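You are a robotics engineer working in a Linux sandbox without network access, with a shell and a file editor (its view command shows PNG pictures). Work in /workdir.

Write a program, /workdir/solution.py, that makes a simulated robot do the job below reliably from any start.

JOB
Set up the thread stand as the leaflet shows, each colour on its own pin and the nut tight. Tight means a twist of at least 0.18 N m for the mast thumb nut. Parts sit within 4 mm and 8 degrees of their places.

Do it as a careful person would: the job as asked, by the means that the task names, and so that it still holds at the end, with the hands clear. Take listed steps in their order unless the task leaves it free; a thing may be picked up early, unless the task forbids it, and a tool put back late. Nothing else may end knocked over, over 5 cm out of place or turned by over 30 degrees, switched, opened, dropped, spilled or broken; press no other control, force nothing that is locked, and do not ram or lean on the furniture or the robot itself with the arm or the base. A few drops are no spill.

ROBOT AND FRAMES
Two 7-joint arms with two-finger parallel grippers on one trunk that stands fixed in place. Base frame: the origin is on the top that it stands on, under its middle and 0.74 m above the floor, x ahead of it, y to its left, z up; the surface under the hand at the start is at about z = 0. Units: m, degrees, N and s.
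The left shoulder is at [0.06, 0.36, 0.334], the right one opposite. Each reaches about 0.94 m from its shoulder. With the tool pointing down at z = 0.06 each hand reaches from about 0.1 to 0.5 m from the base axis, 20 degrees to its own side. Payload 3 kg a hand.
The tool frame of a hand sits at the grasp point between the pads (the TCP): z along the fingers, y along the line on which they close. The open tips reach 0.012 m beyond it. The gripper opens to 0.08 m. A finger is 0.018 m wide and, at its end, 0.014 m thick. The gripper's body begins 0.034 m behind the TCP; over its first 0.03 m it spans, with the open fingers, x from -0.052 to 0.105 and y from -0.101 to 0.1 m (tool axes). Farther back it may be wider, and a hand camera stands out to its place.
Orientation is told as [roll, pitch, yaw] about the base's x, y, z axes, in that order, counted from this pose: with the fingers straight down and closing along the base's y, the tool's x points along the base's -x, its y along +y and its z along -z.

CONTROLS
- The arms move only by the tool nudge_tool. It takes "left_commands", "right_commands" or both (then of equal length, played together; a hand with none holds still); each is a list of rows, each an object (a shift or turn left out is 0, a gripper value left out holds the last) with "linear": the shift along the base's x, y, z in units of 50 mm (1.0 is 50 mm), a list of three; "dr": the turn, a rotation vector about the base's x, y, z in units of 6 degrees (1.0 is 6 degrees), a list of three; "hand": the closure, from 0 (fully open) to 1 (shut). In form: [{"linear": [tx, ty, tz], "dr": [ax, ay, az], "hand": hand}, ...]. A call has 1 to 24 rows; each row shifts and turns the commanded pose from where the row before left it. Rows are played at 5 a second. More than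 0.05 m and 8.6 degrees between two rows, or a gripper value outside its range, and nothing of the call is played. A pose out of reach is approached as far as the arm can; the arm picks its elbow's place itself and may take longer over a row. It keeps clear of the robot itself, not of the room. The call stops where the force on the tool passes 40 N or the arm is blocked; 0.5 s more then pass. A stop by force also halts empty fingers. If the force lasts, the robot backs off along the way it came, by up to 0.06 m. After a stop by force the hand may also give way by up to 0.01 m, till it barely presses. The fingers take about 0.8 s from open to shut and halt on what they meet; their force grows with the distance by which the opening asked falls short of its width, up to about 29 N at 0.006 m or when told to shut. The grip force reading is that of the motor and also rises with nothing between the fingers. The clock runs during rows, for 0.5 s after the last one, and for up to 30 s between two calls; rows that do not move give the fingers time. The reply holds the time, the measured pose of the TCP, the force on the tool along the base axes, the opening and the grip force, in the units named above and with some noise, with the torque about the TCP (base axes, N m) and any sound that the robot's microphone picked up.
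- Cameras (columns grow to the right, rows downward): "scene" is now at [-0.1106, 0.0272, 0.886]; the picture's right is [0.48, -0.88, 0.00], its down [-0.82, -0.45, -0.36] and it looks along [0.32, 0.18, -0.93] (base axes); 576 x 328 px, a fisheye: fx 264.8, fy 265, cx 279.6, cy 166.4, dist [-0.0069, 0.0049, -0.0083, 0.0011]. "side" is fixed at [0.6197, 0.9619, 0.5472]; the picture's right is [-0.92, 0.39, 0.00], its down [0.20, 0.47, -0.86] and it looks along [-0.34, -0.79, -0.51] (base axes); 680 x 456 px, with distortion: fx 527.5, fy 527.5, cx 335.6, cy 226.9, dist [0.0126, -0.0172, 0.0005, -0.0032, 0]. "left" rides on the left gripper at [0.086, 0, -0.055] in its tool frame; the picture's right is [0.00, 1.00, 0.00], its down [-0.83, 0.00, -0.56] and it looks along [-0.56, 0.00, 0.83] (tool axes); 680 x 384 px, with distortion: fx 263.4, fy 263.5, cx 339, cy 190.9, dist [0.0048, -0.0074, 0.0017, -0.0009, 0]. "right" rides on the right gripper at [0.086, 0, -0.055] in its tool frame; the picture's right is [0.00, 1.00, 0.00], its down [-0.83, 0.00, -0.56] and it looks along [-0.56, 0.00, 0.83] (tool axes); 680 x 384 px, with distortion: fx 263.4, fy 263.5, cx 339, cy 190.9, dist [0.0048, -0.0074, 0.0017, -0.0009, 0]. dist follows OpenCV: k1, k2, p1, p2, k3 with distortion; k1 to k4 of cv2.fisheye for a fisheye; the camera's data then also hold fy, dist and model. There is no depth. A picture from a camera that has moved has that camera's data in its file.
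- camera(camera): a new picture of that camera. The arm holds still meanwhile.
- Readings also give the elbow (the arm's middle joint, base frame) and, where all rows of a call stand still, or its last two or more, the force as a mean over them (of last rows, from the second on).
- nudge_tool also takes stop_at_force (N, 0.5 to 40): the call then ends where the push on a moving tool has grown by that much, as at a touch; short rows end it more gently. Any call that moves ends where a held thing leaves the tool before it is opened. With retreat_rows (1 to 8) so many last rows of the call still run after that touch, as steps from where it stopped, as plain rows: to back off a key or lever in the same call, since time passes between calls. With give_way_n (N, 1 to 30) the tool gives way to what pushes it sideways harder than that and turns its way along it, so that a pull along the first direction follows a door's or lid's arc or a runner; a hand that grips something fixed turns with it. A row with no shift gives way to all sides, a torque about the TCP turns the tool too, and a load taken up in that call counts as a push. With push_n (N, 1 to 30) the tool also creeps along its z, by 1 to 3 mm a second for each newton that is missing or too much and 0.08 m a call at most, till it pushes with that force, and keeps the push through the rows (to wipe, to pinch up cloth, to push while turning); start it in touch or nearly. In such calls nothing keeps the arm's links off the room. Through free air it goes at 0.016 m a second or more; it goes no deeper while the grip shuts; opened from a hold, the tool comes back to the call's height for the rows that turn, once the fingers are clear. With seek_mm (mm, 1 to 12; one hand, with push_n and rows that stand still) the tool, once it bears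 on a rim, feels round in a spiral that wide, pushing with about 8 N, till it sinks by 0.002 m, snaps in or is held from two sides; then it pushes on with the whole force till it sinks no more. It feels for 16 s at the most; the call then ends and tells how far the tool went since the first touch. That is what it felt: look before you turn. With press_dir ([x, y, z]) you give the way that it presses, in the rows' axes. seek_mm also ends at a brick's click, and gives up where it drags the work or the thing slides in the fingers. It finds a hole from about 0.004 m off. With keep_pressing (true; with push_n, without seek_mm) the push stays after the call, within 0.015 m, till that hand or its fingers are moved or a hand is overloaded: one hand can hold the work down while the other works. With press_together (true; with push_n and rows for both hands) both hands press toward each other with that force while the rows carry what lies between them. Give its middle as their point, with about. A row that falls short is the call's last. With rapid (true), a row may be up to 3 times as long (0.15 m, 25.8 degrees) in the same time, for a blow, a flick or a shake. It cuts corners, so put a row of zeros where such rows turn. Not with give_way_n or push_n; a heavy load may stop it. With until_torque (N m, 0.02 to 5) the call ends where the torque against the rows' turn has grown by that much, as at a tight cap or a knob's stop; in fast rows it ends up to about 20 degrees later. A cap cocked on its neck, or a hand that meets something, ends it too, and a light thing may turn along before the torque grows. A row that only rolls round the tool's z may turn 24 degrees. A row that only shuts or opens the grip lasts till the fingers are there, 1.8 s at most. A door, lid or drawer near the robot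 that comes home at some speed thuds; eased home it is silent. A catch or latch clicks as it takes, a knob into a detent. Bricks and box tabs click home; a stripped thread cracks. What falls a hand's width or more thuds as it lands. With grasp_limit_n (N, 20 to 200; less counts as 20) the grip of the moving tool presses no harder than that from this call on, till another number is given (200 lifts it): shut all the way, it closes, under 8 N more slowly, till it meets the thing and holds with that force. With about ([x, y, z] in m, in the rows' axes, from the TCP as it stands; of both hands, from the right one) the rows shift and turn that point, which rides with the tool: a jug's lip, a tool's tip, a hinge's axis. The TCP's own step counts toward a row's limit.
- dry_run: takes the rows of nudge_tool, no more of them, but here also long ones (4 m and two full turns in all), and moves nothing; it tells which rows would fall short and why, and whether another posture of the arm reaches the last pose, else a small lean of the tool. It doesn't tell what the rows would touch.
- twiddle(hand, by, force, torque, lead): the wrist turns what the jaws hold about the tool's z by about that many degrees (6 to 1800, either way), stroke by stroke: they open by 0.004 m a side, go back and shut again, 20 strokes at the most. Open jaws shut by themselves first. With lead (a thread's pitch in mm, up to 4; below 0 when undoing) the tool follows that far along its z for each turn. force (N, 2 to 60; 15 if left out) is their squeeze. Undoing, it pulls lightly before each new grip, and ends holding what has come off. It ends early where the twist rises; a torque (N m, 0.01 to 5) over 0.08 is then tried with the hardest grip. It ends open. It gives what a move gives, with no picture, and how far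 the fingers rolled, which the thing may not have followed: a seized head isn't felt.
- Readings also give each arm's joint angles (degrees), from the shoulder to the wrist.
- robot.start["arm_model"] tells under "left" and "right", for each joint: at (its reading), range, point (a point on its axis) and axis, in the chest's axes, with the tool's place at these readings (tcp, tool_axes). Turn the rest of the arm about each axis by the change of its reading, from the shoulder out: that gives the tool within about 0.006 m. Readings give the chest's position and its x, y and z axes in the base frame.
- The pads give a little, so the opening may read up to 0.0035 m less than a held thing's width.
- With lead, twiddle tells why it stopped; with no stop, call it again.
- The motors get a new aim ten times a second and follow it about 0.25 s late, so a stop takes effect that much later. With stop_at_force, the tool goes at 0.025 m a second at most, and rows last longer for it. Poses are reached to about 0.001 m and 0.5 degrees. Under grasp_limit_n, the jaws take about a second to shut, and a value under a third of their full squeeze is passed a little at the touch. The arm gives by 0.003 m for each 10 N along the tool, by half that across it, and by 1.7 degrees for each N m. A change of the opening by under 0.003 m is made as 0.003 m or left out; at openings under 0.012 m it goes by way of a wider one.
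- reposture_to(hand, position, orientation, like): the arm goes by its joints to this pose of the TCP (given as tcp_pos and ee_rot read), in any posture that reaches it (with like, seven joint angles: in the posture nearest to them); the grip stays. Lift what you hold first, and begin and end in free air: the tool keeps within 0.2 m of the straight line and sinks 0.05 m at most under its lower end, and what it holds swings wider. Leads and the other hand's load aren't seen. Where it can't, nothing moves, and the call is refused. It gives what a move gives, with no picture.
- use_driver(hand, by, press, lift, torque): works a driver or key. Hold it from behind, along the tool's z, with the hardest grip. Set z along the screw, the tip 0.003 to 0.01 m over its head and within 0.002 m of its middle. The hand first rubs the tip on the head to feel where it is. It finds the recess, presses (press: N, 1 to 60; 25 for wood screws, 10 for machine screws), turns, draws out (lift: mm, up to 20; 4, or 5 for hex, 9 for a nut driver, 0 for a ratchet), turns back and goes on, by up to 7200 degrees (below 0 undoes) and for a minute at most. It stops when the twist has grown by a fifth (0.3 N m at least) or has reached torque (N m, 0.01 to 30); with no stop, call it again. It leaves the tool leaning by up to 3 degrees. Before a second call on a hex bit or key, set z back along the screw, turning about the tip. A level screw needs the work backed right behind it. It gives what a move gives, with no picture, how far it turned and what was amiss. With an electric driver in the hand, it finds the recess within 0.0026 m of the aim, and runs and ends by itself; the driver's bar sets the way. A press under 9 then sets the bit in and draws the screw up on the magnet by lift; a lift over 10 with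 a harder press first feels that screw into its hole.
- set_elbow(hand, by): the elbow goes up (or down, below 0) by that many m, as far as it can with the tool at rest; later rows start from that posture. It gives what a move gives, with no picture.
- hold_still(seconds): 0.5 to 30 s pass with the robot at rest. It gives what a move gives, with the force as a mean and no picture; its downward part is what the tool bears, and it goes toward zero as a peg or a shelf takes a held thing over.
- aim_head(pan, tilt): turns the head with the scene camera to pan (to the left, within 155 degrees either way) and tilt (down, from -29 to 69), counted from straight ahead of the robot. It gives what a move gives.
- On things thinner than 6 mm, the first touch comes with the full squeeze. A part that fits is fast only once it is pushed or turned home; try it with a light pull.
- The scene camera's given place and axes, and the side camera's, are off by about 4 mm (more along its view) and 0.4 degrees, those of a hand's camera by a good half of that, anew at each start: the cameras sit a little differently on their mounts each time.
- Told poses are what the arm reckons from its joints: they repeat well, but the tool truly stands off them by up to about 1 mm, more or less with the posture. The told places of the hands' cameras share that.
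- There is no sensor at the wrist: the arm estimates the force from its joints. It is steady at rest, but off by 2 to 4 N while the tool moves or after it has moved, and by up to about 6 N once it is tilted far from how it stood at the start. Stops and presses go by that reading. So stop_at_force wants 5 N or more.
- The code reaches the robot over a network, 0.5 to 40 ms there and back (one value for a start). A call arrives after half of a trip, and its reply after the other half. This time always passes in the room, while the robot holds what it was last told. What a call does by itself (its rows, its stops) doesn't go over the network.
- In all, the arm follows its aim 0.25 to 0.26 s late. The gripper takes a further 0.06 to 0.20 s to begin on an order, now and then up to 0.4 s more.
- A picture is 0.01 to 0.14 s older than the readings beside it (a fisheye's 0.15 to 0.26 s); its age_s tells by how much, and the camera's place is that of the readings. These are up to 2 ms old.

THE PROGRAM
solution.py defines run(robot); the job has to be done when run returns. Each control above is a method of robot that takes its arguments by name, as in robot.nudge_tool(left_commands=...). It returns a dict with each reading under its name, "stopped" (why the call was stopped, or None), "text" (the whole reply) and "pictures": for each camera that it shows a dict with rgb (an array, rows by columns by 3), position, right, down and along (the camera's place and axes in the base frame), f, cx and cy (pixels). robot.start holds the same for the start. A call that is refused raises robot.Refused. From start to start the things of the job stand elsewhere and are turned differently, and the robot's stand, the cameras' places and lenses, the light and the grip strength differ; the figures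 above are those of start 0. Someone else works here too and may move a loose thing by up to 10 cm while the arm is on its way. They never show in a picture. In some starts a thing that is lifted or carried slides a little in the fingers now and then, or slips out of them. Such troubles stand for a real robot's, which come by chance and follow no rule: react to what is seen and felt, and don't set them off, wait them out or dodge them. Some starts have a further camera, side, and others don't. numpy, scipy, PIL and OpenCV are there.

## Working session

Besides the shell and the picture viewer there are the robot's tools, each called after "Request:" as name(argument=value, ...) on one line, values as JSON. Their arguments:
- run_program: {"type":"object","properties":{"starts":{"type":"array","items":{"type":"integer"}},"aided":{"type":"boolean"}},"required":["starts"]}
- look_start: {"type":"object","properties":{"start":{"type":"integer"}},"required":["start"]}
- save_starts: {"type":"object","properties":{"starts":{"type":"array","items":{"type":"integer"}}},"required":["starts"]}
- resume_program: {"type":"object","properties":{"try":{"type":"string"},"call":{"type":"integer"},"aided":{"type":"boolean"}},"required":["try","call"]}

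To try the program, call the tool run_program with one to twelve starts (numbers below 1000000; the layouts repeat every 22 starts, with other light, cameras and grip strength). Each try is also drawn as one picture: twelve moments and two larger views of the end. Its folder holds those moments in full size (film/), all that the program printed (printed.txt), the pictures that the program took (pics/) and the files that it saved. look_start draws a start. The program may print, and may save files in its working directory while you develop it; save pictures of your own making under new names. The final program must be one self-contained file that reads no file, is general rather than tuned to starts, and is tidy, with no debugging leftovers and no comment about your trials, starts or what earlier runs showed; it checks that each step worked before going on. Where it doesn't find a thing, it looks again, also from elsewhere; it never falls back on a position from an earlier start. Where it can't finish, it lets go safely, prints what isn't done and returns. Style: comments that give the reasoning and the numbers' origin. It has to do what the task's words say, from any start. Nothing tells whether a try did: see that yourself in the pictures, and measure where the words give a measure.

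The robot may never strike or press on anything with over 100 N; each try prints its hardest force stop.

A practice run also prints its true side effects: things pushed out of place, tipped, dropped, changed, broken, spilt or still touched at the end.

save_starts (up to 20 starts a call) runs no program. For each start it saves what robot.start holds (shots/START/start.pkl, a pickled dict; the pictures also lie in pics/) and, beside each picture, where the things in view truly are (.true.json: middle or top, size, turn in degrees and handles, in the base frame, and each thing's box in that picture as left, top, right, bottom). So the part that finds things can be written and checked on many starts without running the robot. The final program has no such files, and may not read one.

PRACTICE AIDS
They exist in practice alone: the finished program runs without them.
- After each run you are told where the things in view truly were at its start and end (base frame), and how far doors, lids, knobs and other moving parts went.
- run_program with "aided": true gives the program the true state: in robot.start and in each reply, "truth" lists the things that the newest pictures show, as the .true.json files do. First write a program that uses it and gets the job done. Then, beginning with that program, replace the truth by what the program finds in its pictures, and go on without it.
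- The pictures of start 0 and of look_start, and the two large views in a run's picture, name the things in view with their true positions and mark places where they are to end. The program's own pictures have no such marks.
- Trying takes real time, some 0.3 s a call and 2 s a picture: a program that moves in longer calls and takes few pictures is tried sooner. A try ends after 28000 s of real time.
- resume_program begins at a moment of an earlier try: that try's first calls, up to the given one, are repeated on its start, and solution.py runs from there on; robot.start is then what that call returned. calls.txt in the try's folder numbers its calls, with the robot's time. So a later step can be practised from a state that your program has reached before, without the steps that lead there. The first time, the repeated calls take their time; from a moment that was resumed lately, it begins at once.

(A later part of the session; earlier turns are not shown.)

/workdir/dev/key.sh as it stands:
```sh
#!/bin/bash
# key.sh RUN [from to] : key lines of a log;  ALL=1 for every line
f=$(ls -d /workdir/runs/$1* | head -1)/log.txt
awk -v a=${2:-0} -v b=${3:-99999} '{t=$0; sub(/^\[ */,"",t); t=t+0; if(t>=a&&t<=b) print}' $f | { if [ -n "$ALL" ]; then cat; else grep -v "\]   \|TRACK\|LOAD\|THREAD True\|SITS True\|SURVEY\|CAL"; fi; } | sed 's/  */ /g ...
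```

```bash
cd /workdir/dev; ALL=1 W=200 ./key.sh 032_start106 300 400 | grep -v "TRACK\|SITS"; ALL=1 W=260 ./key.sh 032_start106 554 590; grep "SURVEY nut\|SURVEY mast" ../runs/032_start98/log.txt | sed 's/  */ /g'; grep -i -A3 "dry" ../runs/032_start106/calls.txt | cut -c1-400 | tail -12
```

```text
[ 308.7 113 c165 p43] nudge l 13.5s [350.4 8.4 160.6] [ 0.1 -10.2 -70.9] F[ 1.2 -2. -1.3] gap 69.0 
[ 310.2 113 c166 p43] repos l 1.5s [444.6 167.2 212.6] [ -1.4 -7.6 -48. ] F[-0.2 -0.1 -2. ] gap 69.0 dq [ 25. -11. 0. 1. 3. 13. -2.] err 0.7 rooms [163. 284. 338. 52.] 
[ 311.6 113 c167 p43] repos l 1.4s [453.7 346.3 259.7] [ -1.4 -3.9 -24.6] F[ 2.8 -1.6 -2.1] gap 69.0 dq [ 26. -11. -1. 1. 4. 13. -3.] err 0.3 rooms [162. 430. 425. 52.] 
[ 313.2 113 c168 p43] repos l 1.6s [380. 500.6 299.6] [-0.1 0.1 0.1] F[ 1.7 0. -0.9] gap 69.0 dq [ 26. -11. -1. 2. 3. 13. -2.] err 0.2 rooms [160. 456. 384. 52.] 
[ 314.5 113 c169 p43] nudge r 1.3s [ 380.2 -500.2 299.4] [0. 0.2 0. ] F[-1.6 -2.4 1.7] gap 69.0 
[ 316.0 114 c170 p43] repos r 1.5s [ 337. -490.7 218.2] [ 13.3 21.2 -20.5] F[-0.3 -1.8 0.5] gap 69.0 dq [ 18. 13. -26. -1. 2. 9. 17.] err 1.0 rooms [117. 456. 403. 52.] 
[ 317.4 114 c171 p43] repos r 1.4s [ 272.7 -489.1 163.5] [ -0.2 44.9 -50.3] F[ 1. -1.6 0.7] gap 69.0 dq [ 19. 13. -27. -1. 2. 9. 18.] err 2.4 rooms [ 88. 456. 476. 52.] 
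[ 319.1 114 c172 p43] repos r 1.7s [ 317.4 -453.3 191.6] [37.2 42.8 8.8] F[ 0.1 -2.7 0.8] gap 69.0 dq [ 26. 12. -14. -11. 8. 15. -40.] err 3.1 rooms [ 88. 461. 480. 52.] 
[ 320.6 114 c173 p43] repos r 1.5s [ 291.7 -471.3 170.3] [ 18.4 48.8 -20.2] F[ 0.7 -1. 0.3] gap 69.0 dq [ 22. 4. -27. 5. 3. -6. 13.] err 1.5 rooms [ 73. 475. 466. 52.] 
[ 321.9 114 c174 p43] repos r 1.3s [ 272.3 -490.1 163. ] [ 0.4 45. -49.7] F[-0.5 -3.5 -0.3] gap 69.0 dq [ 21. 5. -25. 5. 3. -6. 13.] err 4.0 rooms [ 65. 496. 446. 52.] 
[ 321.9 114 c174 p43] >>> Once more: the right arm finds no way there.
[ 321.9 126 c174 p43] PLAN right pad [ 184. -384. 8.1] tilt 0.0 yaw 0.1 s0.81 -> pad for khaki cost 12.4
[ 335.0 126 c175 p43] repos r 13.1s [ 272.5 -490.1 163. ] [ 0.4 45.1 -49.6] F[-0.4 -3.7 -0.2] gap 69.0 dq [ 4. -2. -4. 0. -2. -1. 2.] err 4.1 rooms [ 65. 510. 446. 52.] 
[ 336.6 126 c176 p43] repos r 1.6s [ 382.9 -422.6 214.9] [ 26.7 56.8 -44.6] F[ 0. -2.2 0.2] gap 69.0 dq [-24. -3. 27. -11. 23. 16. 5.] err 2.6 rooms [ 72. 483. 445. 52.] 
[ 338.0 126 c177 p43] repos r 1.4s [ 314.6 -453.4 179.8] [ 9.8 55.2 -51.3] F[ 0.1 -2.2 1.1] gap 69.0 dq [-14. -7. 12. 6. -18. -8. 4.] err 5.8 rooms [106. 469. 477. 52.] 
[ 339.1 126 c178 p43] repos r 1.1s [ 273.1 -490.1 162.9] [ 0.3 45. -49.6] F[ 1. -1.3 2.5] gap 69.0 dq [-11. -9. 8. 6. -19. -10. 5.] err 1.9 rooms [ 88. 459. 489. 52.] 
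[ 339.1 126 c178 p43] >>> Once more: the right arm finds no way there.
[ 339.1 138 c178 p43] PLAN left pad [ 184. -384. 8.1] tilt 0.0 yaw 0.1 s0.81 -> pad for khaki cost 12.5
[ 352.4 138 c179 p43] repos r 13.3s [ 337. -491.1 218.9] [ 13.4 20.9 -20.3] F[-0.9 -0.6 2.1] gap 69.0 dq [-18. -13. 25. 2. -2. -9. -17.] err 0.5 rooms [ 95. 456. 463. 52.] 
[ 353.8 138 c180 p43] repos r 1.4s [ 380. -500.2 300.2] [0.1 0.1 0.1] F[-0.5 -0.4 1.3] gap 69.0 dq [-17. -13. 25. 1. -2. -9. -17.] err 0.3 rooms [126. 457. 383. 52.] 
[ 355.5 138 c181 p43] repos l 1.7s [479.7 278.8 250.7] [-0.8 -0.4 -3.1] F[ 3.9 -0.3 -2.4] gap 69.0 dq [-23. 19. -12. -8. -5. -11. -27.] err 0.5 rooms [171. 456. 396. 52.] 
[ 357.6 138 c182 p43] repos l 2.1s [400.6 0.2 179.8] [-7.3 3.7 -5.8] F[ 1.1 1.4 -1.5] gap 69.0 dq [-23. 19. -11. -9. -6. -11. -27.] err 6.6 rooms [204. 274. 279. 52.] 
[ 359.1 138 c183 p43] repos l 1.5s [ 343.6 -193.1 170.8] [-9.3 16.3 7.8] F[1.9 0.6 0. ] gap 69.0 dq [-14. 22. -2. -26. 2. 6. -30.] err 0.6 rooms [240. 138. 111. 52.] 
[ 360.5 138 c184 p43] repos l 1.4s [ 258.1 -339.7 162.8] [-0.1 32. 29.9] F[ 2.1 -0.4 -0.8] gap 69.0 dq [ -7. 22. -9. -26. 4. 6. -32.] err 1.8 rooms [296. 43. 29. 52.] 
[ 362.8 138 c185 p43] repos l 2.3s [ 302.9 -307.5 184.6] [-2.7 16.6 24.7] F[-0.2 1.4 -1.8] gap 69.0 dq [ 13. 3. -15. 1. 34. 7. -15.] err 2.4 rooms [328. 50. 20. 52.] 
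[ 364.0 138 c186 p43] repos l 1.2s [ 257.8 -341.4 163.4] [ 0.2 31.9 30.1] F[1.9 1.4 0.1] gap 69.0 dq [ -5. 4. 3. -2. -18. -6. 6.] err 2.5 rooms [331. 51. 25. 52.] 
[ 364.0 138 c186 p43] >>> Once more: the left arm finds no way there.
[ 364.0 150 c186 p43] PLAN left pad [ 184. -384. 8.1] tilt 0.0 yaw 0.1 s0.81 -> pad for khaki cost 13.7
[ 376.5 150 c187 p43] repos l 12.5s [ 258.5 -341.2 162.8] [ 0.1 31.9 30.1] F[ 1.8 -0.6 -1. ] gap 69.0 dq [-5. -4. 7. 0. -8. -0. 5.] err 1.5 rooms [325. 43. 29. 52.] 
[ 378.0 150 c188 p43] repos l 1.5s [ 291.2 -311.5 221.9] [-20.9 55.5 -1.3] F[ 1.7 -2.3 -0.7] gap 69.0 dq [ 17. 8. -15. -3. -12. 15. 31.] err 0.2 rooms [320. 73. 15. 52.] 
[ 379.6 150 c189 p43] repos l 1.6s [ 258.2 -340.6 163.6] [ 0.1 32.1 30.1] F[ 2.5 2.5 -0.1] gap 69.0 dq [-10. -2. 5. 3. 25. -15. -38.] err 2.5 rooms [324. 51. 21. 52.] 
[ 379.6 150 c189 p43] >>> Once more: the left arm finds no way there.
[ 379.6 161 c189 p43] PLAN right pad [ 184. -384. 8.1] tilt 0.0 yaw 0.1 s0.81 -> pad for khaki cost 14.2
[ 392.0 161 c190 p43] repos l 12.4s [ 358.6 -243.3 250.7] [-8.7 5.6 7. ] F[ 1.2 -2.3 -0.3] gap 69.0 dq [ 3. -25. 10. 13. 6. 3. 22.] err 0.4 rooms [318. 62. 15. 52.] 
[ 394.2 161 c191 p43] repos l 2.2s [449.7 -26.1 207.5] [ 4.9 5.5 -5.3] F[ 1.4 0.5 -0.1] gap 69.0 dq [ 12. -13. 9. 19. -2. 5. 31.] err 0.4 rooms [288. 152. 77. 52.] 
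[ 395.6 161 c192 p43] repos l 1.4s [438.5 201.7 183.4] [ 9. 17.9 -13. ] F[ 0.6 -0.8 -1.3] gap 69.0 dq [ 12. -13. 8. 19. -2. 5. 30.] err 0.4 rooms [225. 315. 290. 52.] 
[ 396.8 161 c193 p43] repos l 1.2s [444. 370.5 250.3] [ 4.7 10.7 -6. ] F[ 1.8 -2.4 -0.4] gap 69.0 dq [ 14. -17. 10. 8. -3. -1. 19.] err 0.2 rooms [196. 456. 410. 52.] 
[ 398.8 161 c194 p43] repos l 2.0s [380.3 499.9 300.3] [ 0. -0.2 -0.1] F[ 2.7 -1.3 0.1] gap 69.0 dq [ 14. -17. 10. 9. -3. -1. 19.] err 0.4 rooms [160. 458. 384. 52.] 
[ 554.3 247 c243 p43] repos l 1.1s [ 258.9 -340.7 162.8] [ 0.3 32.1 30.1] F[-0.7 0.7 -1. ] gap 69.0 dq [ 2. 5. -1. -2. 11. -8. 14.] err 3.7 rooms [327. 40. 27. 52.] 
[ 554.3 247 c243 p43] >>> Once more: the left arm finds no way there.
[ 554.3 259 c243 p43] PLAN right pad [ 184. -384. 8.1] tilt 0.0 yaw 0.1 s0.81 -> pad for khaki cost 20.2
[ 568.2 259 c244 p43] repos l 13.9s [ 371.4 -161.4 169.6] [-3.9 27. 0.3] F[ 1.2 -1.4 1.5] gap 69.0 dq [ 14. -18. 7. 16. -8. 13. 43.] err 0.9 rooms [305. 93. 52. 52.] 
[ 569.9 259 c245 p43] repos l 1.7s [414.6 41.4 192.8] [-13.9 31.7 -25. ] F[ 0.3 -0.1 0.2] gap 69.0 dq [ 15. -17. 6. 16. -7. 13. 43.] err 0.7 rooms [272. 253. 192. 52.] 
[ 571.0 259 c246 p43] repos l 1.1s [452.9 164.2 194.5] [ -7.2 27.5 -18.6] F[1. 1.5 0.4] gap 69.0 dq [ 27. -29. 19. 26. 20. -8. 23.] err 20.6 rooms [195. 413. 400. 52.] stopped (left hand): the arm was blocked; the commanded pose is now th
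[ 571.0 259 c246 p43] >>> Once more: the left arm was stopped: stopped (left hand): the arm was blocked; the commanded pose is now the measured one.
[ 571.0 271 c246 p43] PLAN left pad [ 184. -384. 8.1] tilt 0.0 yaw 0.1 s0.81 -> pad for khaki cost 21.2
[ 584.0 271 c247 p43] repos l 13.0s [453.7 163.7 194.8] [ -7.2 27.4 -18.5] F[ 1.1 -0.7 0. ] gap 69.0 dq [ -7. 8. -8. -17. -7. -1. -5.] err 16.6 rooms [271. 351. 279. 52.] stopped (left hand): the arm was blocked (forearm on something outside
[ 584.0 271 c247 p43] >>> Once more: the left arm was stopped: stopped (left hand): the arm was blocked (forearm on something outside); the commanded pose is now the measured one.
[ 584.0 282 c247 p43] PLAN right pad [ 184. -384. 8.1] tilt 0.0 yaw 0.1 s0.81 -> pad for khaki cost 21.7
[ 118.6 56 c92 p28] SURVEY mast [ 482.8 -344.8 8.4] tilt 0.1 yaw -0.0 s0.77 
[ 118.6 56 c92 p28] SURVEY nut [ 502.9 -411.5 8. ] tilt 0.0 yaw 0.0 s0.83 
327 724.4 s reposture_to
328 726.0 s reposture_to
329 726.0 s dry_run
330 738.5 s reposture_to
331 738.5 s dry_run
332 739.9 s reposture_to
333 741.3 s reposture_to
334 742.7 s reposture_to
335 742.7 s dry_run
336 755.3 s reposture_to
337 756.7 s reposture_to
338 759.2 s reposture_to
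```

```bash
cd /workdir/dev; wc -l src/*.py; cat src/5_arm.py src/6_room.py
```

```text
   139 src/1_geom.py
   180 src/2_shapes.py
   249 src/3_vision.py
   153 src/4_search.py
   129 src/5_arm.py
   254 src/6_room.py
   149 src/7_grips.py
   177 src/8_rig.py
   260 src/9a_watch.py
   393 src/9b_job.py
  2083 total
# ---------------------------------------------------------------------- arms

# Balls that wrap the links: (joint that carries it, x, y, z from the shoulder, radius), with all
# joints at 0 and so the arm straight up. They follow the arm's published outline.
LINK_BALLS = np.array([
    (0, 0, 0, -.17, .06), (0, 0, -.02, -.09, .06), (0, 0, -.07, 0, .06), (1, 0, .07, 0, .06),
    (1, 0, 0, 0, .06), (1, 0, .025, .08, .06), (1, 0, 0, .15, .06), (2, 0, 0, .21, .058),
    (2, .035, .015, .265, .06), (2, .0825, .055, .316, .058), (3, .0825, -.055, .316, .058),
    (3, .0825, 0, .316, .058), (3, .035, -.015, .37, .06), (3, 0, 0, .42, .058),
    (4, 0, 0, .47, .058), (4, 0, .045, .52, .052), (4, 0, .08, .58, .04), (4, 0, .085, .64, .042),
    (4, 0, .075, .70, .056), (5, 0, .01, .70, .055), (5, -.045, 0, .70, .052),
    (5, -.088, 0, .665, .05), (5, -.088, 0, .715, .05)])
# The same for the flange and, roughly, the hand: (x, y, z, radius) in the tool's frame.
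HAND_BALLS = np.array([
    (0, 0, -.135, .047), (0, .06, -.125, .034), (0, -.066, -.067, .04), (0, -.022, -.067, .04),
    (0, .022, -.067, .04), (0, .066, -.067, .04), (.086, 0, -.062, .022), (.055, 0, -.08, .015),
    (-.03, 0, -.065, .028), (0, -.045, -.01, .022), (0, .045, -.01, .022)])
RADII = np.r_[LINK_BALLS[:, 4], HAND_BALLS[:, 3]]
TRUNK, MOVING, WRIST, WRIST_CENTRE = slice(0, 8), slice(2, None), slice(17, None), 19  # of these balls
LINKS = slice(7, len(LINK_BALLS) + 2)  # the hand itself is checked by the finer model below


def shell(low, high, spacing):
    """Points on a box: close together on the side of the fingers, wider apart on the others."""
    def grid(gap):
        lines = [np.linspace(a, b, int(np.ceil((b - a) / gap)) + 1) for a, b in zip(low, high)]
        return np.stack(np.meshgrid(*lines), axis=-1).reshape(-1, 3)

    fine, coarse = grid(spacing), grid(1.5 * spacing)
    walls = (coarse[:, :2] == low[:2]).any(axis=1) | (coarse[:, :2] == high[:2]).any(axis=1)
    return np.r_[fine[fine[:, 2] == high[2]], coarse[walls & (coarse[:, 2] < high[2])]]


# The palm, its hub, the rear block, the camera's strut and the camera, as felt against a pin, plus
# 2 mm. The points are too close for a pin to pass between.
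BODY = np.r_[shell((-.022, -.102, -.095), (.022, .102, -.034), .007),
             shell((-.032, -.035, -.11), (.032, .035, -.05), .009),
             shell((-.054, -.022, -.095), (-.034, .022, -.043), .009),
             shell((.034, -.012, -.095), (.074, .012, -.068), .009),
             shell((.074, -.02, -.09), (.106, .02, -.053), .009)]


def hand_points(gap):
    finger = np.array([(x, gap / 2 + share * (0.0171 - 0.26 * z), z) for x in (-.0095, 0, .0095)
                       for share in (0, 0.5, 1) for z in np.linspace(-0.034, 0.012, 7)])
    return np.r_[finger, finger * [1, -1, 1], BODY]


class Arm:
    """The kinematics of an arm. Postures are arrays (n, 7), with the same signs for both arms."""

    def __init__(self, model, chest):
        points, axes = carry(chest, np.array(model['point'])), unit(np.array(model['axis'])) @ chest[:3, :3].T
        self.set_axes(points, axes)
        links = self.links(-np.radians([model['at']]))[0]
        axes = np.einsum('jab,jb->ja', links[:, :3, :3], axes)
        self.signs = np.where(axes[:, 2] < -0.9, -1, 1)  # one arm counts its rolling joints the other way
        self.set_axes(carry(links, points[:, None])[:, 0], axes * self.signs[:, None])
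        self.limits = np.sort(np.radians(model['range']) * self.signs[:, None], axis=1).T
        tool = pose(model['tcp'], turn(turn_of(np.array(model['tool_axes']).T)))
        self.tool = links[-1] @ chest @ tool
        self.shoulder = np.r_[self.points[0, :2], self.points[1, 2]]
        self.carriers = np.r_[LINK_BALLS[:, 0], np.full(len(HAND_BALLS), 6)].astype(int)
        self.centres = np.r_[LINK_BALLS[:, 1:4] + self.shoulder, carry(self.tool, HAND_BALLS[:, :3])]

    def set_axes(self, points, axes):
        self.points, self.axes = points, axes
        self.screws = np.zeros((7, 4, 4))
        self.screws[:, :3, :3] = np.cross(np.eye(3), axes[:, None])
        self.screws[:, :3, 3] = np.cross(points, axes)

    def links(self, postures):
        angles = postures[..., None, None]
        links = np.eye(4) + np.sin(angles) * self.screws + (1 - np.cos(angles)) * (self.screws @ self.screws)
        for joint in range(1, 7):
            links[:, joint] = links[:, joint - 1] @ links[:, joint]
        return links

    def tools(self, postures):
        return self.links(postures)[:, -1] @ self.tool

    def balls(self, postures):
        return carry(self.links(postures)[:, self.carriers], self.centres[:, None])[:, :, 0]

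    def solve(self, postures, goals, rounds=2, damping=1e-5):
        """Move to the goals by the least joint motion, as the robot's own controller does.

        Returns the postures and whether each got there with 3 degrees to spare at every joint.
        """
        for left in range(rounds, -1, -1):
            links = self.links(postures)
            tools = links[:, -1] @ self.tool
            error = np.c_[goals[..., :3, 3] - tools[:, :3, 3],
                          turn_of(goals[..., :3, :3] @ tools[:, :3, :3].swapaxes(1, 2))]
            if left == 0:
                spare = np.minimum(postures - self.limits[0], self.limits[1] - postures).min(axis=1)
                return postures, (np.linalg.norm(error, axis=1) < 2 * MM) & (spare > 3 * DEG)
            axes = np.einsum('njab,jb->nja', links[..., :3, :3], self.axes)
            levers = tools[:, None, :3, 3] - carry(links, self.points[:, None])[:, :, 0]
            effect = np.concatenate([np.cross(axes, levers), axes], axis=2)
            step = (effect @ np.linalg.solve(effect.swapaxes(1, 2) @ effect + damping * np.eye(6), error[..., None]))[..., 0]
            step /= np.maximum(1, abs(step).max(axis=1, keepdims=True) / 0.5)
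            postures = np.clip(postures + step, *self.limits)

    def postures_for(self, goals):
        """Postures that reach the goals, with the elbow up or swung aside, and the goal of each."""
        wrists = goals[:, :3, 3] - 0.2 * goals[:, :3, 2] - self.shoulder
        bearing, far = np.arctan2(wrists[:, 1], wrists[:, 0]), np.hypot(wrists[:, 0], wrists[:, 1])
        seeds = []
        for swing in np.array([0, -35, 35, -70, 70]) * DEG:
            seed = np.tile(np.radians([0, 0, 0, 0, 0, 60, 0.0]), (len(goals), 1))
            seed[:, 0], seed[:, 1], seed[:, 2], seed[:, 3] = bearing - swing, 2 * far - 0.7, swing, 3.3 - 2.4 * far
            seed = np.clip(seed, *self.limits)
            swung = self.tools(seed)[:, :3, :3].swapaxes(1, 2) @ goals[:, :3, :3]
            roll = np.arctan2(swung[:, 1, 0] - swung[:, 0, 1], swung[:, 0, 0] + swung[:, 1, 1])
            middle = self.limits[:, 6].mean()
            seed[:, 6] = (roll - middle + np.pi) % (2 * np.pi) - np.pi + middle
            seeds.append(np.clip(seed, *self.limits))
        which = np.tile(np.arange(len(goals)), len(seeds))
        postures, reached = self.solve(np.concatenate(seeds), goals[which], rounds=16, damping=1e-3)
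        return postures[reached], which[reached]

    def strain(self, postures):
        """A cost: an elbow swung aside, a joint near its end, a stretched arm."""
        spare = np.minimum(postures - self.limits[0], self.limits[1] - postures)
        return (0.5 * postures[:, 2] ** 2 + 0.3 * postures[:, 4] ** 2 + ramp(spare, 20 * DEG, 0).sum(axis=1)
                + 2 * ramp(postures[:, 3], 75 * DEG, 35 * DEG))


# ----------------------------------------------------------------- workplace

FAR = 3.0
TABLE_TOP = box([-FAR, -FAR, -1], [FAR, FAR, 0])
# Until the mast has been found, all of this space counts as taken: up to the mast's top on the
# table, the leaflet and the wall behind it, the shelf overhead, and the racking on the right.
UNSEEN = np.array([box([0.2, -FAR, 0], [FAR, FAR, 0.23]), box([0, -FAR, 0], [FAR, FAR, 0.13]),
                   box([0.6, -FAR, 0], [FAR, FAR, 0.26]), box([0.7, -FAR, 0], [FAR, FAR, FAR]),
                   box([0.275, -FAR, 0.71], [FAR, FAR, FAR]), box([0.275, 0.44, 0.645], [FAR, FAR, FAR]),
                   box([-FAR, -FAR, 0], [0.37, -0.66, FAR])])
# The workplace's furniture, measured from the foot of the mast's rest, which is built into it.
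BOARD = (-0.275, 0.033, -0.078, 0.17)
FURNITURE = np.array([
    box([-0.121, -0.30, 0], [0.18, -0.099, 0.082]),  # the bin of cloths, with its round corner
    box([-0.141, -0.30, 0], [0, -0.119, 0.082]),
    frustum(0.021, 0, 0.021, 0.082, (-0.121, -0.119)),
    box([-0.284, -0.305, 0], [-0.14, -0.147, 0.029]),  # the dish with the pressing cloth
    placed(box([-0.003, 0.08, -0.1], [0.3, 0.53, 0.325]), pose([0.06, 0, 0], about_y(30 * DEG))),  # the leaflet
    box([0.25, -FAR, 0], [FAR, FAR, FAR]),  # the wall
    box([-0.16, -FAR, 0.71], [FAR, FAR, FAR]),  # the shelf, and the brackets at its ends
    box([-0.16, 0.90, 0.645], [FAR, 0.95, FAR]), box([-0.16, -0.65, 0.645], [FAR, -0.60, FAR])])
LIGHT = slice(0, 4)  # of these, the bin and the dish stand loose
# The cloths heap over the rims of bin and dish. They are soft, but they blind a camera.
CLOTHS = np.array([box([-0.13, -0.29, 0], [0.17, -0.11, 0.16]), box([-0.275, -0.29, 0], [-0.15, -0.122, 0.05])])

# Anything loose may have been moved since it was last seen, so the hands cross above all of it.
LOOSE_TOP = BOARD_TOP + CONE.height
LOOSE = box([-FAR, -FAR, -1], [FAR, FAR, LOOSE_TOP])
SNUG, ROOMY = 2.5 * MM, 20 * MM  # the least room for the hand: going straight up or down, and across
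# About how near the controller lets the balls come: to their own arm's trunk, to the other arm's
# trunk, to the rest of that arm, and to the robot's body.
MARGINS = (32 * MM, 10 * MM, 35 * MM, 28 * MM)
WRIST_BERTH = 0.25  # and it keeps a wrist's centre this far from the other shoulder's


def room_left(points, solids, radii=0.0, most=0.05):
    """For each set of points (n, m, 3), its distance from the solids, up to the most that matters."""
    result = np.full(len(points), most)
    for index, cloud in enumerate(points):
        middle = (cloud.min(axis=0) + cloud.max(axis=0)) / 2
        size = np.sqrt(((cloud - middle) ** 2).sum(axis=1).max()) + np.max(radii) + most
        near = solids[plane_distances(middle[None], solids)[0].max(axis=1) < size]
        if len(near):
            planes = near.swapaxes(0, 1).reshape(-1, 4).astype(np.float32)
            gaps = (planes[:, :3] @ cloud.T.astype(np.float32) + planes[:, 3:]).reshape(SIDES + 2, len(near), -1)
            result[index] = min(most, (gaps.max(axis=0).min(axis=0) - radii).min())
    return result


def ball_gaps(balls, radii, others, other_radii):
    apart = np.linalg.norm(balls[:, :, None] - others[:, None], axis=-1)
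    return (apart - radii[:, None] - other_radii).min(axis=(1, 2))


class World:
    """What stands where, and what room that leaves the arms."""

    def __init__(self, start):
        chest = pose(start['chest position'], np.array(start['chest axes']).T)
        self.arms = {hand: Arm(start['arm_model'][hand], chest) for hand in HANDS}
        self.parts, self.rest, self.screens, self.lost = [], None, [], {}
        self.fixtures, self.floors, self.cloths = NO_SOLIDS, TABLE_TOP[None], NO_SOLIDS
        self.margins, self.brush = np.array(MARGINS), 0.0
        # The robot's still parts: the post of its head, which leans back, and the arms' feet.
        post = pose([-0.03, 0, 0.05], about_y(-9 * DEG))
        self.body = [frustum(0.05, 0, 0.05, 0.09, (-0.03, 0)), placed(frustum(0.025, 0, 0.025, 0.95), post),
                     box([-0.16, -0.07, 0.03], [-0.03, 0.07, 0.09]), box([-0.25, -0.08, 0.82], [-0.06, 0.08, 1])]
        for arm in self.arms.values():
            foot = pose([*arm.shoulder[:2], 0])
            self.body += [placed(frustum(0.078, 0, 0.06, 0.14), foot),
                          placed(box([-0.155, -0.095, 0], [-0.02, 0.095, 0.07]), foot)]
        self.body = np.array(self.body)

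    def furnish(self, mast):
        foot = pose([*mast.pose[:2, 3], 0])
        self.rest = Part(RACK, shifted(foot, UP * BOARD_TOP))
        self.screens = [self.rest, Part(BIN, shifted(foot, [0.02, -0.2, 0]))]
        racking = box([-FAR, -FAR, 0], [foot[0, 3] - 0.12, min(-0.66, foot[1, 3] - 0.30), FAR])
        self.fixtures = np.r_[placed(FURNITURE, foot), self.rest.solids(), [racking]]
        board = box([BOARD[0], BOARD[2], -1], [BOARD[1], BOARD[3], BOARD_TOP])
        self.floors, self.cloths = np.array([TABLE_TOP, placed(board, foot)]), placed(CLOTHS, foot)

    def forget(self, part):
        self.parts.remove(part)
        self.lost[part.shape] = part

    def obstacles(self, without=None):
        solids = np.r_[self.fixtures if self.rest else UNSEEN, solids_of([part for part in self.parts if part is not without])]
        solids[LIGHT, :, 3] += self.brush * (abs(solids[LIGHT, :, 2]) < 0.5)
        return solids

    def levels(self, point, reach=0.015):
        """The heights on which a loose part may rest, within reach of a point."""
        spots = np.r_[Shape.corners(reach, reach, 4 * MM, point[:2]), [[*point[:2], 4 * MM]]]
        plate = solids_of([part for part in self.parts if part.shape is BASE])
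        on_plate, on_board, levels = inside(spots, plate), inside(spots, self.floors[1:]), set()
        if on_plate.any():
            tops = [part.pose[2, 3] + part.shape.height for part in self.parts
                    if part.shape is not MAST and part.pose[2, 3] > 0.012 and inside(part.pose[None, :3, 3] * [1, 1, 0], plate)]
            levels |= {PLATE_TOP * MM} | {np.mean([top for top in tops if abs(top - other) < 5 * MM]) - SAG for other in tops}
        if on_board.any():
            levels.add(BOARD_TOP)
        if not (on_plate | on_board).all():  # the left board isn't mapped; it begins beyond the base
            levels |= {0} if self.rest and point[1] < self.rest.pose[1, 3] + 0.36 else {0, BOARD_TOP, SLAT_TOP}
        return np.array(sorted(levels)) + SAG

    def self_room(self, hand, postures, idle):
        """The room to spare to each part of the robot; idle is the other arm's posture."""
        balls, others = self.arms[hand].balls(postures), self.arms[other_hand(hand)].balls(idle[None])
        off_shoulder = np.linalg.norm(balls[:, WRIST_CENTRE] - self.arms[other_hand(hand)].shoulder, axis=1) - WRIST_BERTH
        return np.array([ball_gaps(balls[:, WRIST], RADII[WRIST], balls[:, TRUNK], RADII[TRUNK]),
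                         np.minimum(ball_gaps(balls[:, MOVING], RADII[MOVING], others[:, TRUNK], RADII[TRUNK]), off_shoulder),
                         ball_gaps(balls[:, MOVING], RADII[MOVING], others[:, TRUNK.stop:], RADII[TRUNK.stop:]),
                         room_left(balls[:, LINKS.start:], self.body, RADII[LINKS.start:], 0.08)]) - self.margins[:, None]

    def shun(self, hand, postures, idle):
        """The controller has kept the arm from these postures: widen the margin that is tightest there."""
        rooms = self.self_room(hand, postures, idle).min(axis=1)
        if rooms.min() < 0.03:
            self.margins[rooms.argmin()] += max(0, rooms.min()) + 3 * MM


def other_hand(hand):
    return HANDS[hand == 'left']


# --------------------------------------------------------------------- paths

STEP = 0.03  # a row's length in free air, for 0.15 m/s
# The most that each joint turns in one move by the joints: over so little, the robot goes straight.
STRIDE = np.radians([30, 30, 30, 30, 45, 45, 90])


def leg(start, end, step=STEP):
    swing = np.linalg.norm(turn_of(end[:3, :3] @ start[:3, :3].T))
    count = int(np.ceil(max(distance(start, end) / step, swing / (7.5 * DEG), 1)))
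    return np.array([between(start, end, share) for share in np.arange(1, count + 1) / count])


def strides(start, end, share=1.0):
    count = int(np.ceil(abs((end - start) / STRIDE).max() / share + 1e-6))
    return np.linspace(start, end, count + 1)[1:]


def at_height(frame, z):
    return shifted(frame, UP * (z - frame[2, 3]))


# A pose that the tool might take. It comes down to it along slant, whose z is 1.
Option = namedtuple('Option', 'cost tool slant')


def station(option, cloud, level):
    """The pose on the way to an option at which the cloud is clear of the level and of all that might be loose."""
    rise = max(level, LOOSE_TOP) + ROOMY + 2 * MM - carry(option.tool, cloud)[:, 2].min()
    return shifted(option.tool, option.slant * max(0, rise))


class Planner:
    """Plans for one hand while the other arm stands still."""

    def __init__(self, world, hand, idle, without=None):
        self.world, self.hand, self.idle = world, hand, idle
        self.arm, self.solids = world.arms[hand], world.obstacles(without)

    def room(self, postures, leeway=0.0):
        """The room to spare round the links, with some leeway toward the robot's own parts."""
        outer = room_left(self.arm.balls(postures)[:, LINKS], np.r_[self.solids, self.world.floors], RADII[LINKS])
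        return np.minimum(outer - 5 * MM, self.world.self_room(self.hand, postures, self.idle).min(axis=0) + leeway)

    def stances(self, options, cloud, level):
        """The ways to hold one of the options, coming down to it from its station.

        Each is (cost, the option's index, the posture at the station); the cheapest come first.
        """
        if not options:
            return []
        tools = np.array([option.tool for option in options])
        tops = np.array([station(option, cloud, level) for option in options])
        postures, which = self.arm.postures_for(tools)
        cost, room = np.array([option.cost for option in options])[which] + self.arm.strain(postures), np.ones(len(which))
        for share in (0, 0.25, 0.5, 0.75, 1):
            keep = np.argsort(np.where(room > 0, cost, np.inf))[:min(40 if share else 200, (room > 0).sum())]
            if len(keep) == 0:
                return []
            which, cost = which[keep], cost[keep]
            postures, reached = self.arm.solve(postures[keep], (tools + share * (tops - tools))[which], rounds=3)
            leeway = 2.5 * self.world.brush * (1 - share)
            room = np.where(reached, np.minimum(room[keep], self.room(postures, leeway)), -1)
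        cost += 2 * ramp(room, 0.02, 0)
        return [(cost[k], which[k], postures[k]) for k in np.argsort(cost) if room[k] > 0]

    def follow(self, posture, poses, least=0.0):
        """The posture after the tool has gone through the poses, or None if the arm can't follow."""
        for goal in poses:
            after, reached = self.arm.solve(posture[None], goal, rounds=3)
            if not reached[0] or abs(after - posture).max() > 25 * DEG or self.room(after)[0] < least:
                return None
            posture = after[0]
        return posture

    def way_out(self, posture, tool, cloud):
        """The posture and pose straight above these where the hand has room to cross, or the most it can get."""
        least = min(0.0, self.room(posture[None])[0] - 2 * MM)
        snug = min(SNUG, room_left(carry(tool[None], cloud), self.solids)[0] - MM)
        best = self.crossing_room(posture[None], cloud)[0], posture, tool
        while best[0] < 0 and tool[2, 3] < 0.45:
            tool = shifted(tool, UP * 0.015)
            posture = self.follow(posture, [tool], least)
            if posture is None or room_left(carry(tool[None], cloud), self.solids)[0] < snug:
                break
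            room = self.crossing_room(posture[None], cloud)[0]
            if room > best[0] + MM:
                best = room, posture, tool
        return best[1:]

    def crossing_room(self, postures, cloud):
        """The room to spare, with the hand ROOMY from everything and its fingers below the level."""
        tools = self.arm.tools(postures)
        hand = room_left(carry(tools, cloud[::3]), np.r_[self.solids, LOOSE[None]]) - ROOMY
        return np.where(tools[:, 2, 2] < -0.2, np.minimum(self.room(postures), hand), -1)

    def route(self, start, goal, cloud):
        """Postures a stride apart that lead to the goal, or None. The straight way is tried first,
        and then ways over postures that are scattered about it, ever more widely."""
        ends = np.array([start, goal])
        lacking = np.minimum(self.crossing_room(ends, cloud) - 2 * MM, 0)

        def free(postures):  # an end that lacks room may be left, as long as the room grows
            excuse = (lacking * ramp(cdist(postures / STRIDE, ends / STRIDE), 1.5, 0)).min(axis=1)
            return self.crossing_room(postures, cloud) >= excuse

        chance = np.random.default_rng()
        for spread in (0, 0.5, 1.0, 1.5):
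            nodes = start + chance.random((250 if spread else 0, 1)) * (goal - start)
            nodes = np.clip(nodes + spread * STRIDE * chance.normal(size=nodes.shape), *self.arm.limits + [[0.1], [-0.1]])
            nodes = np.r_[ends, nodes[free(nodes)]] if spread else ends
            lengths, checked = cdist(nodes / STRIDE, nodes / STRIDE) ** 1.5 + 1, set()
            for _ in range(60):
                before = dijkstra(lengths, indices=1, return_predecessors=True)[1]
                if before[0] < 0:
                    break
                hops = [(0, before[0])]
                while hops[-1][1] != 1:
                    hops.append((hops[-1][1], before[hops[-1][1]]))
                for a, b in set(hops) - checked:
                    checked.add((a, b))
                    if not free(strides(nodes[a], nodes[b], 0.1)).all():
                        lengths[a, b] = lengths[b, a] = 0
                if all(lengths[hop] for hop in hops):
                    return np.concatenate([strides(nodes[a], nodes[b]) for a, b in hops])
        return None
```

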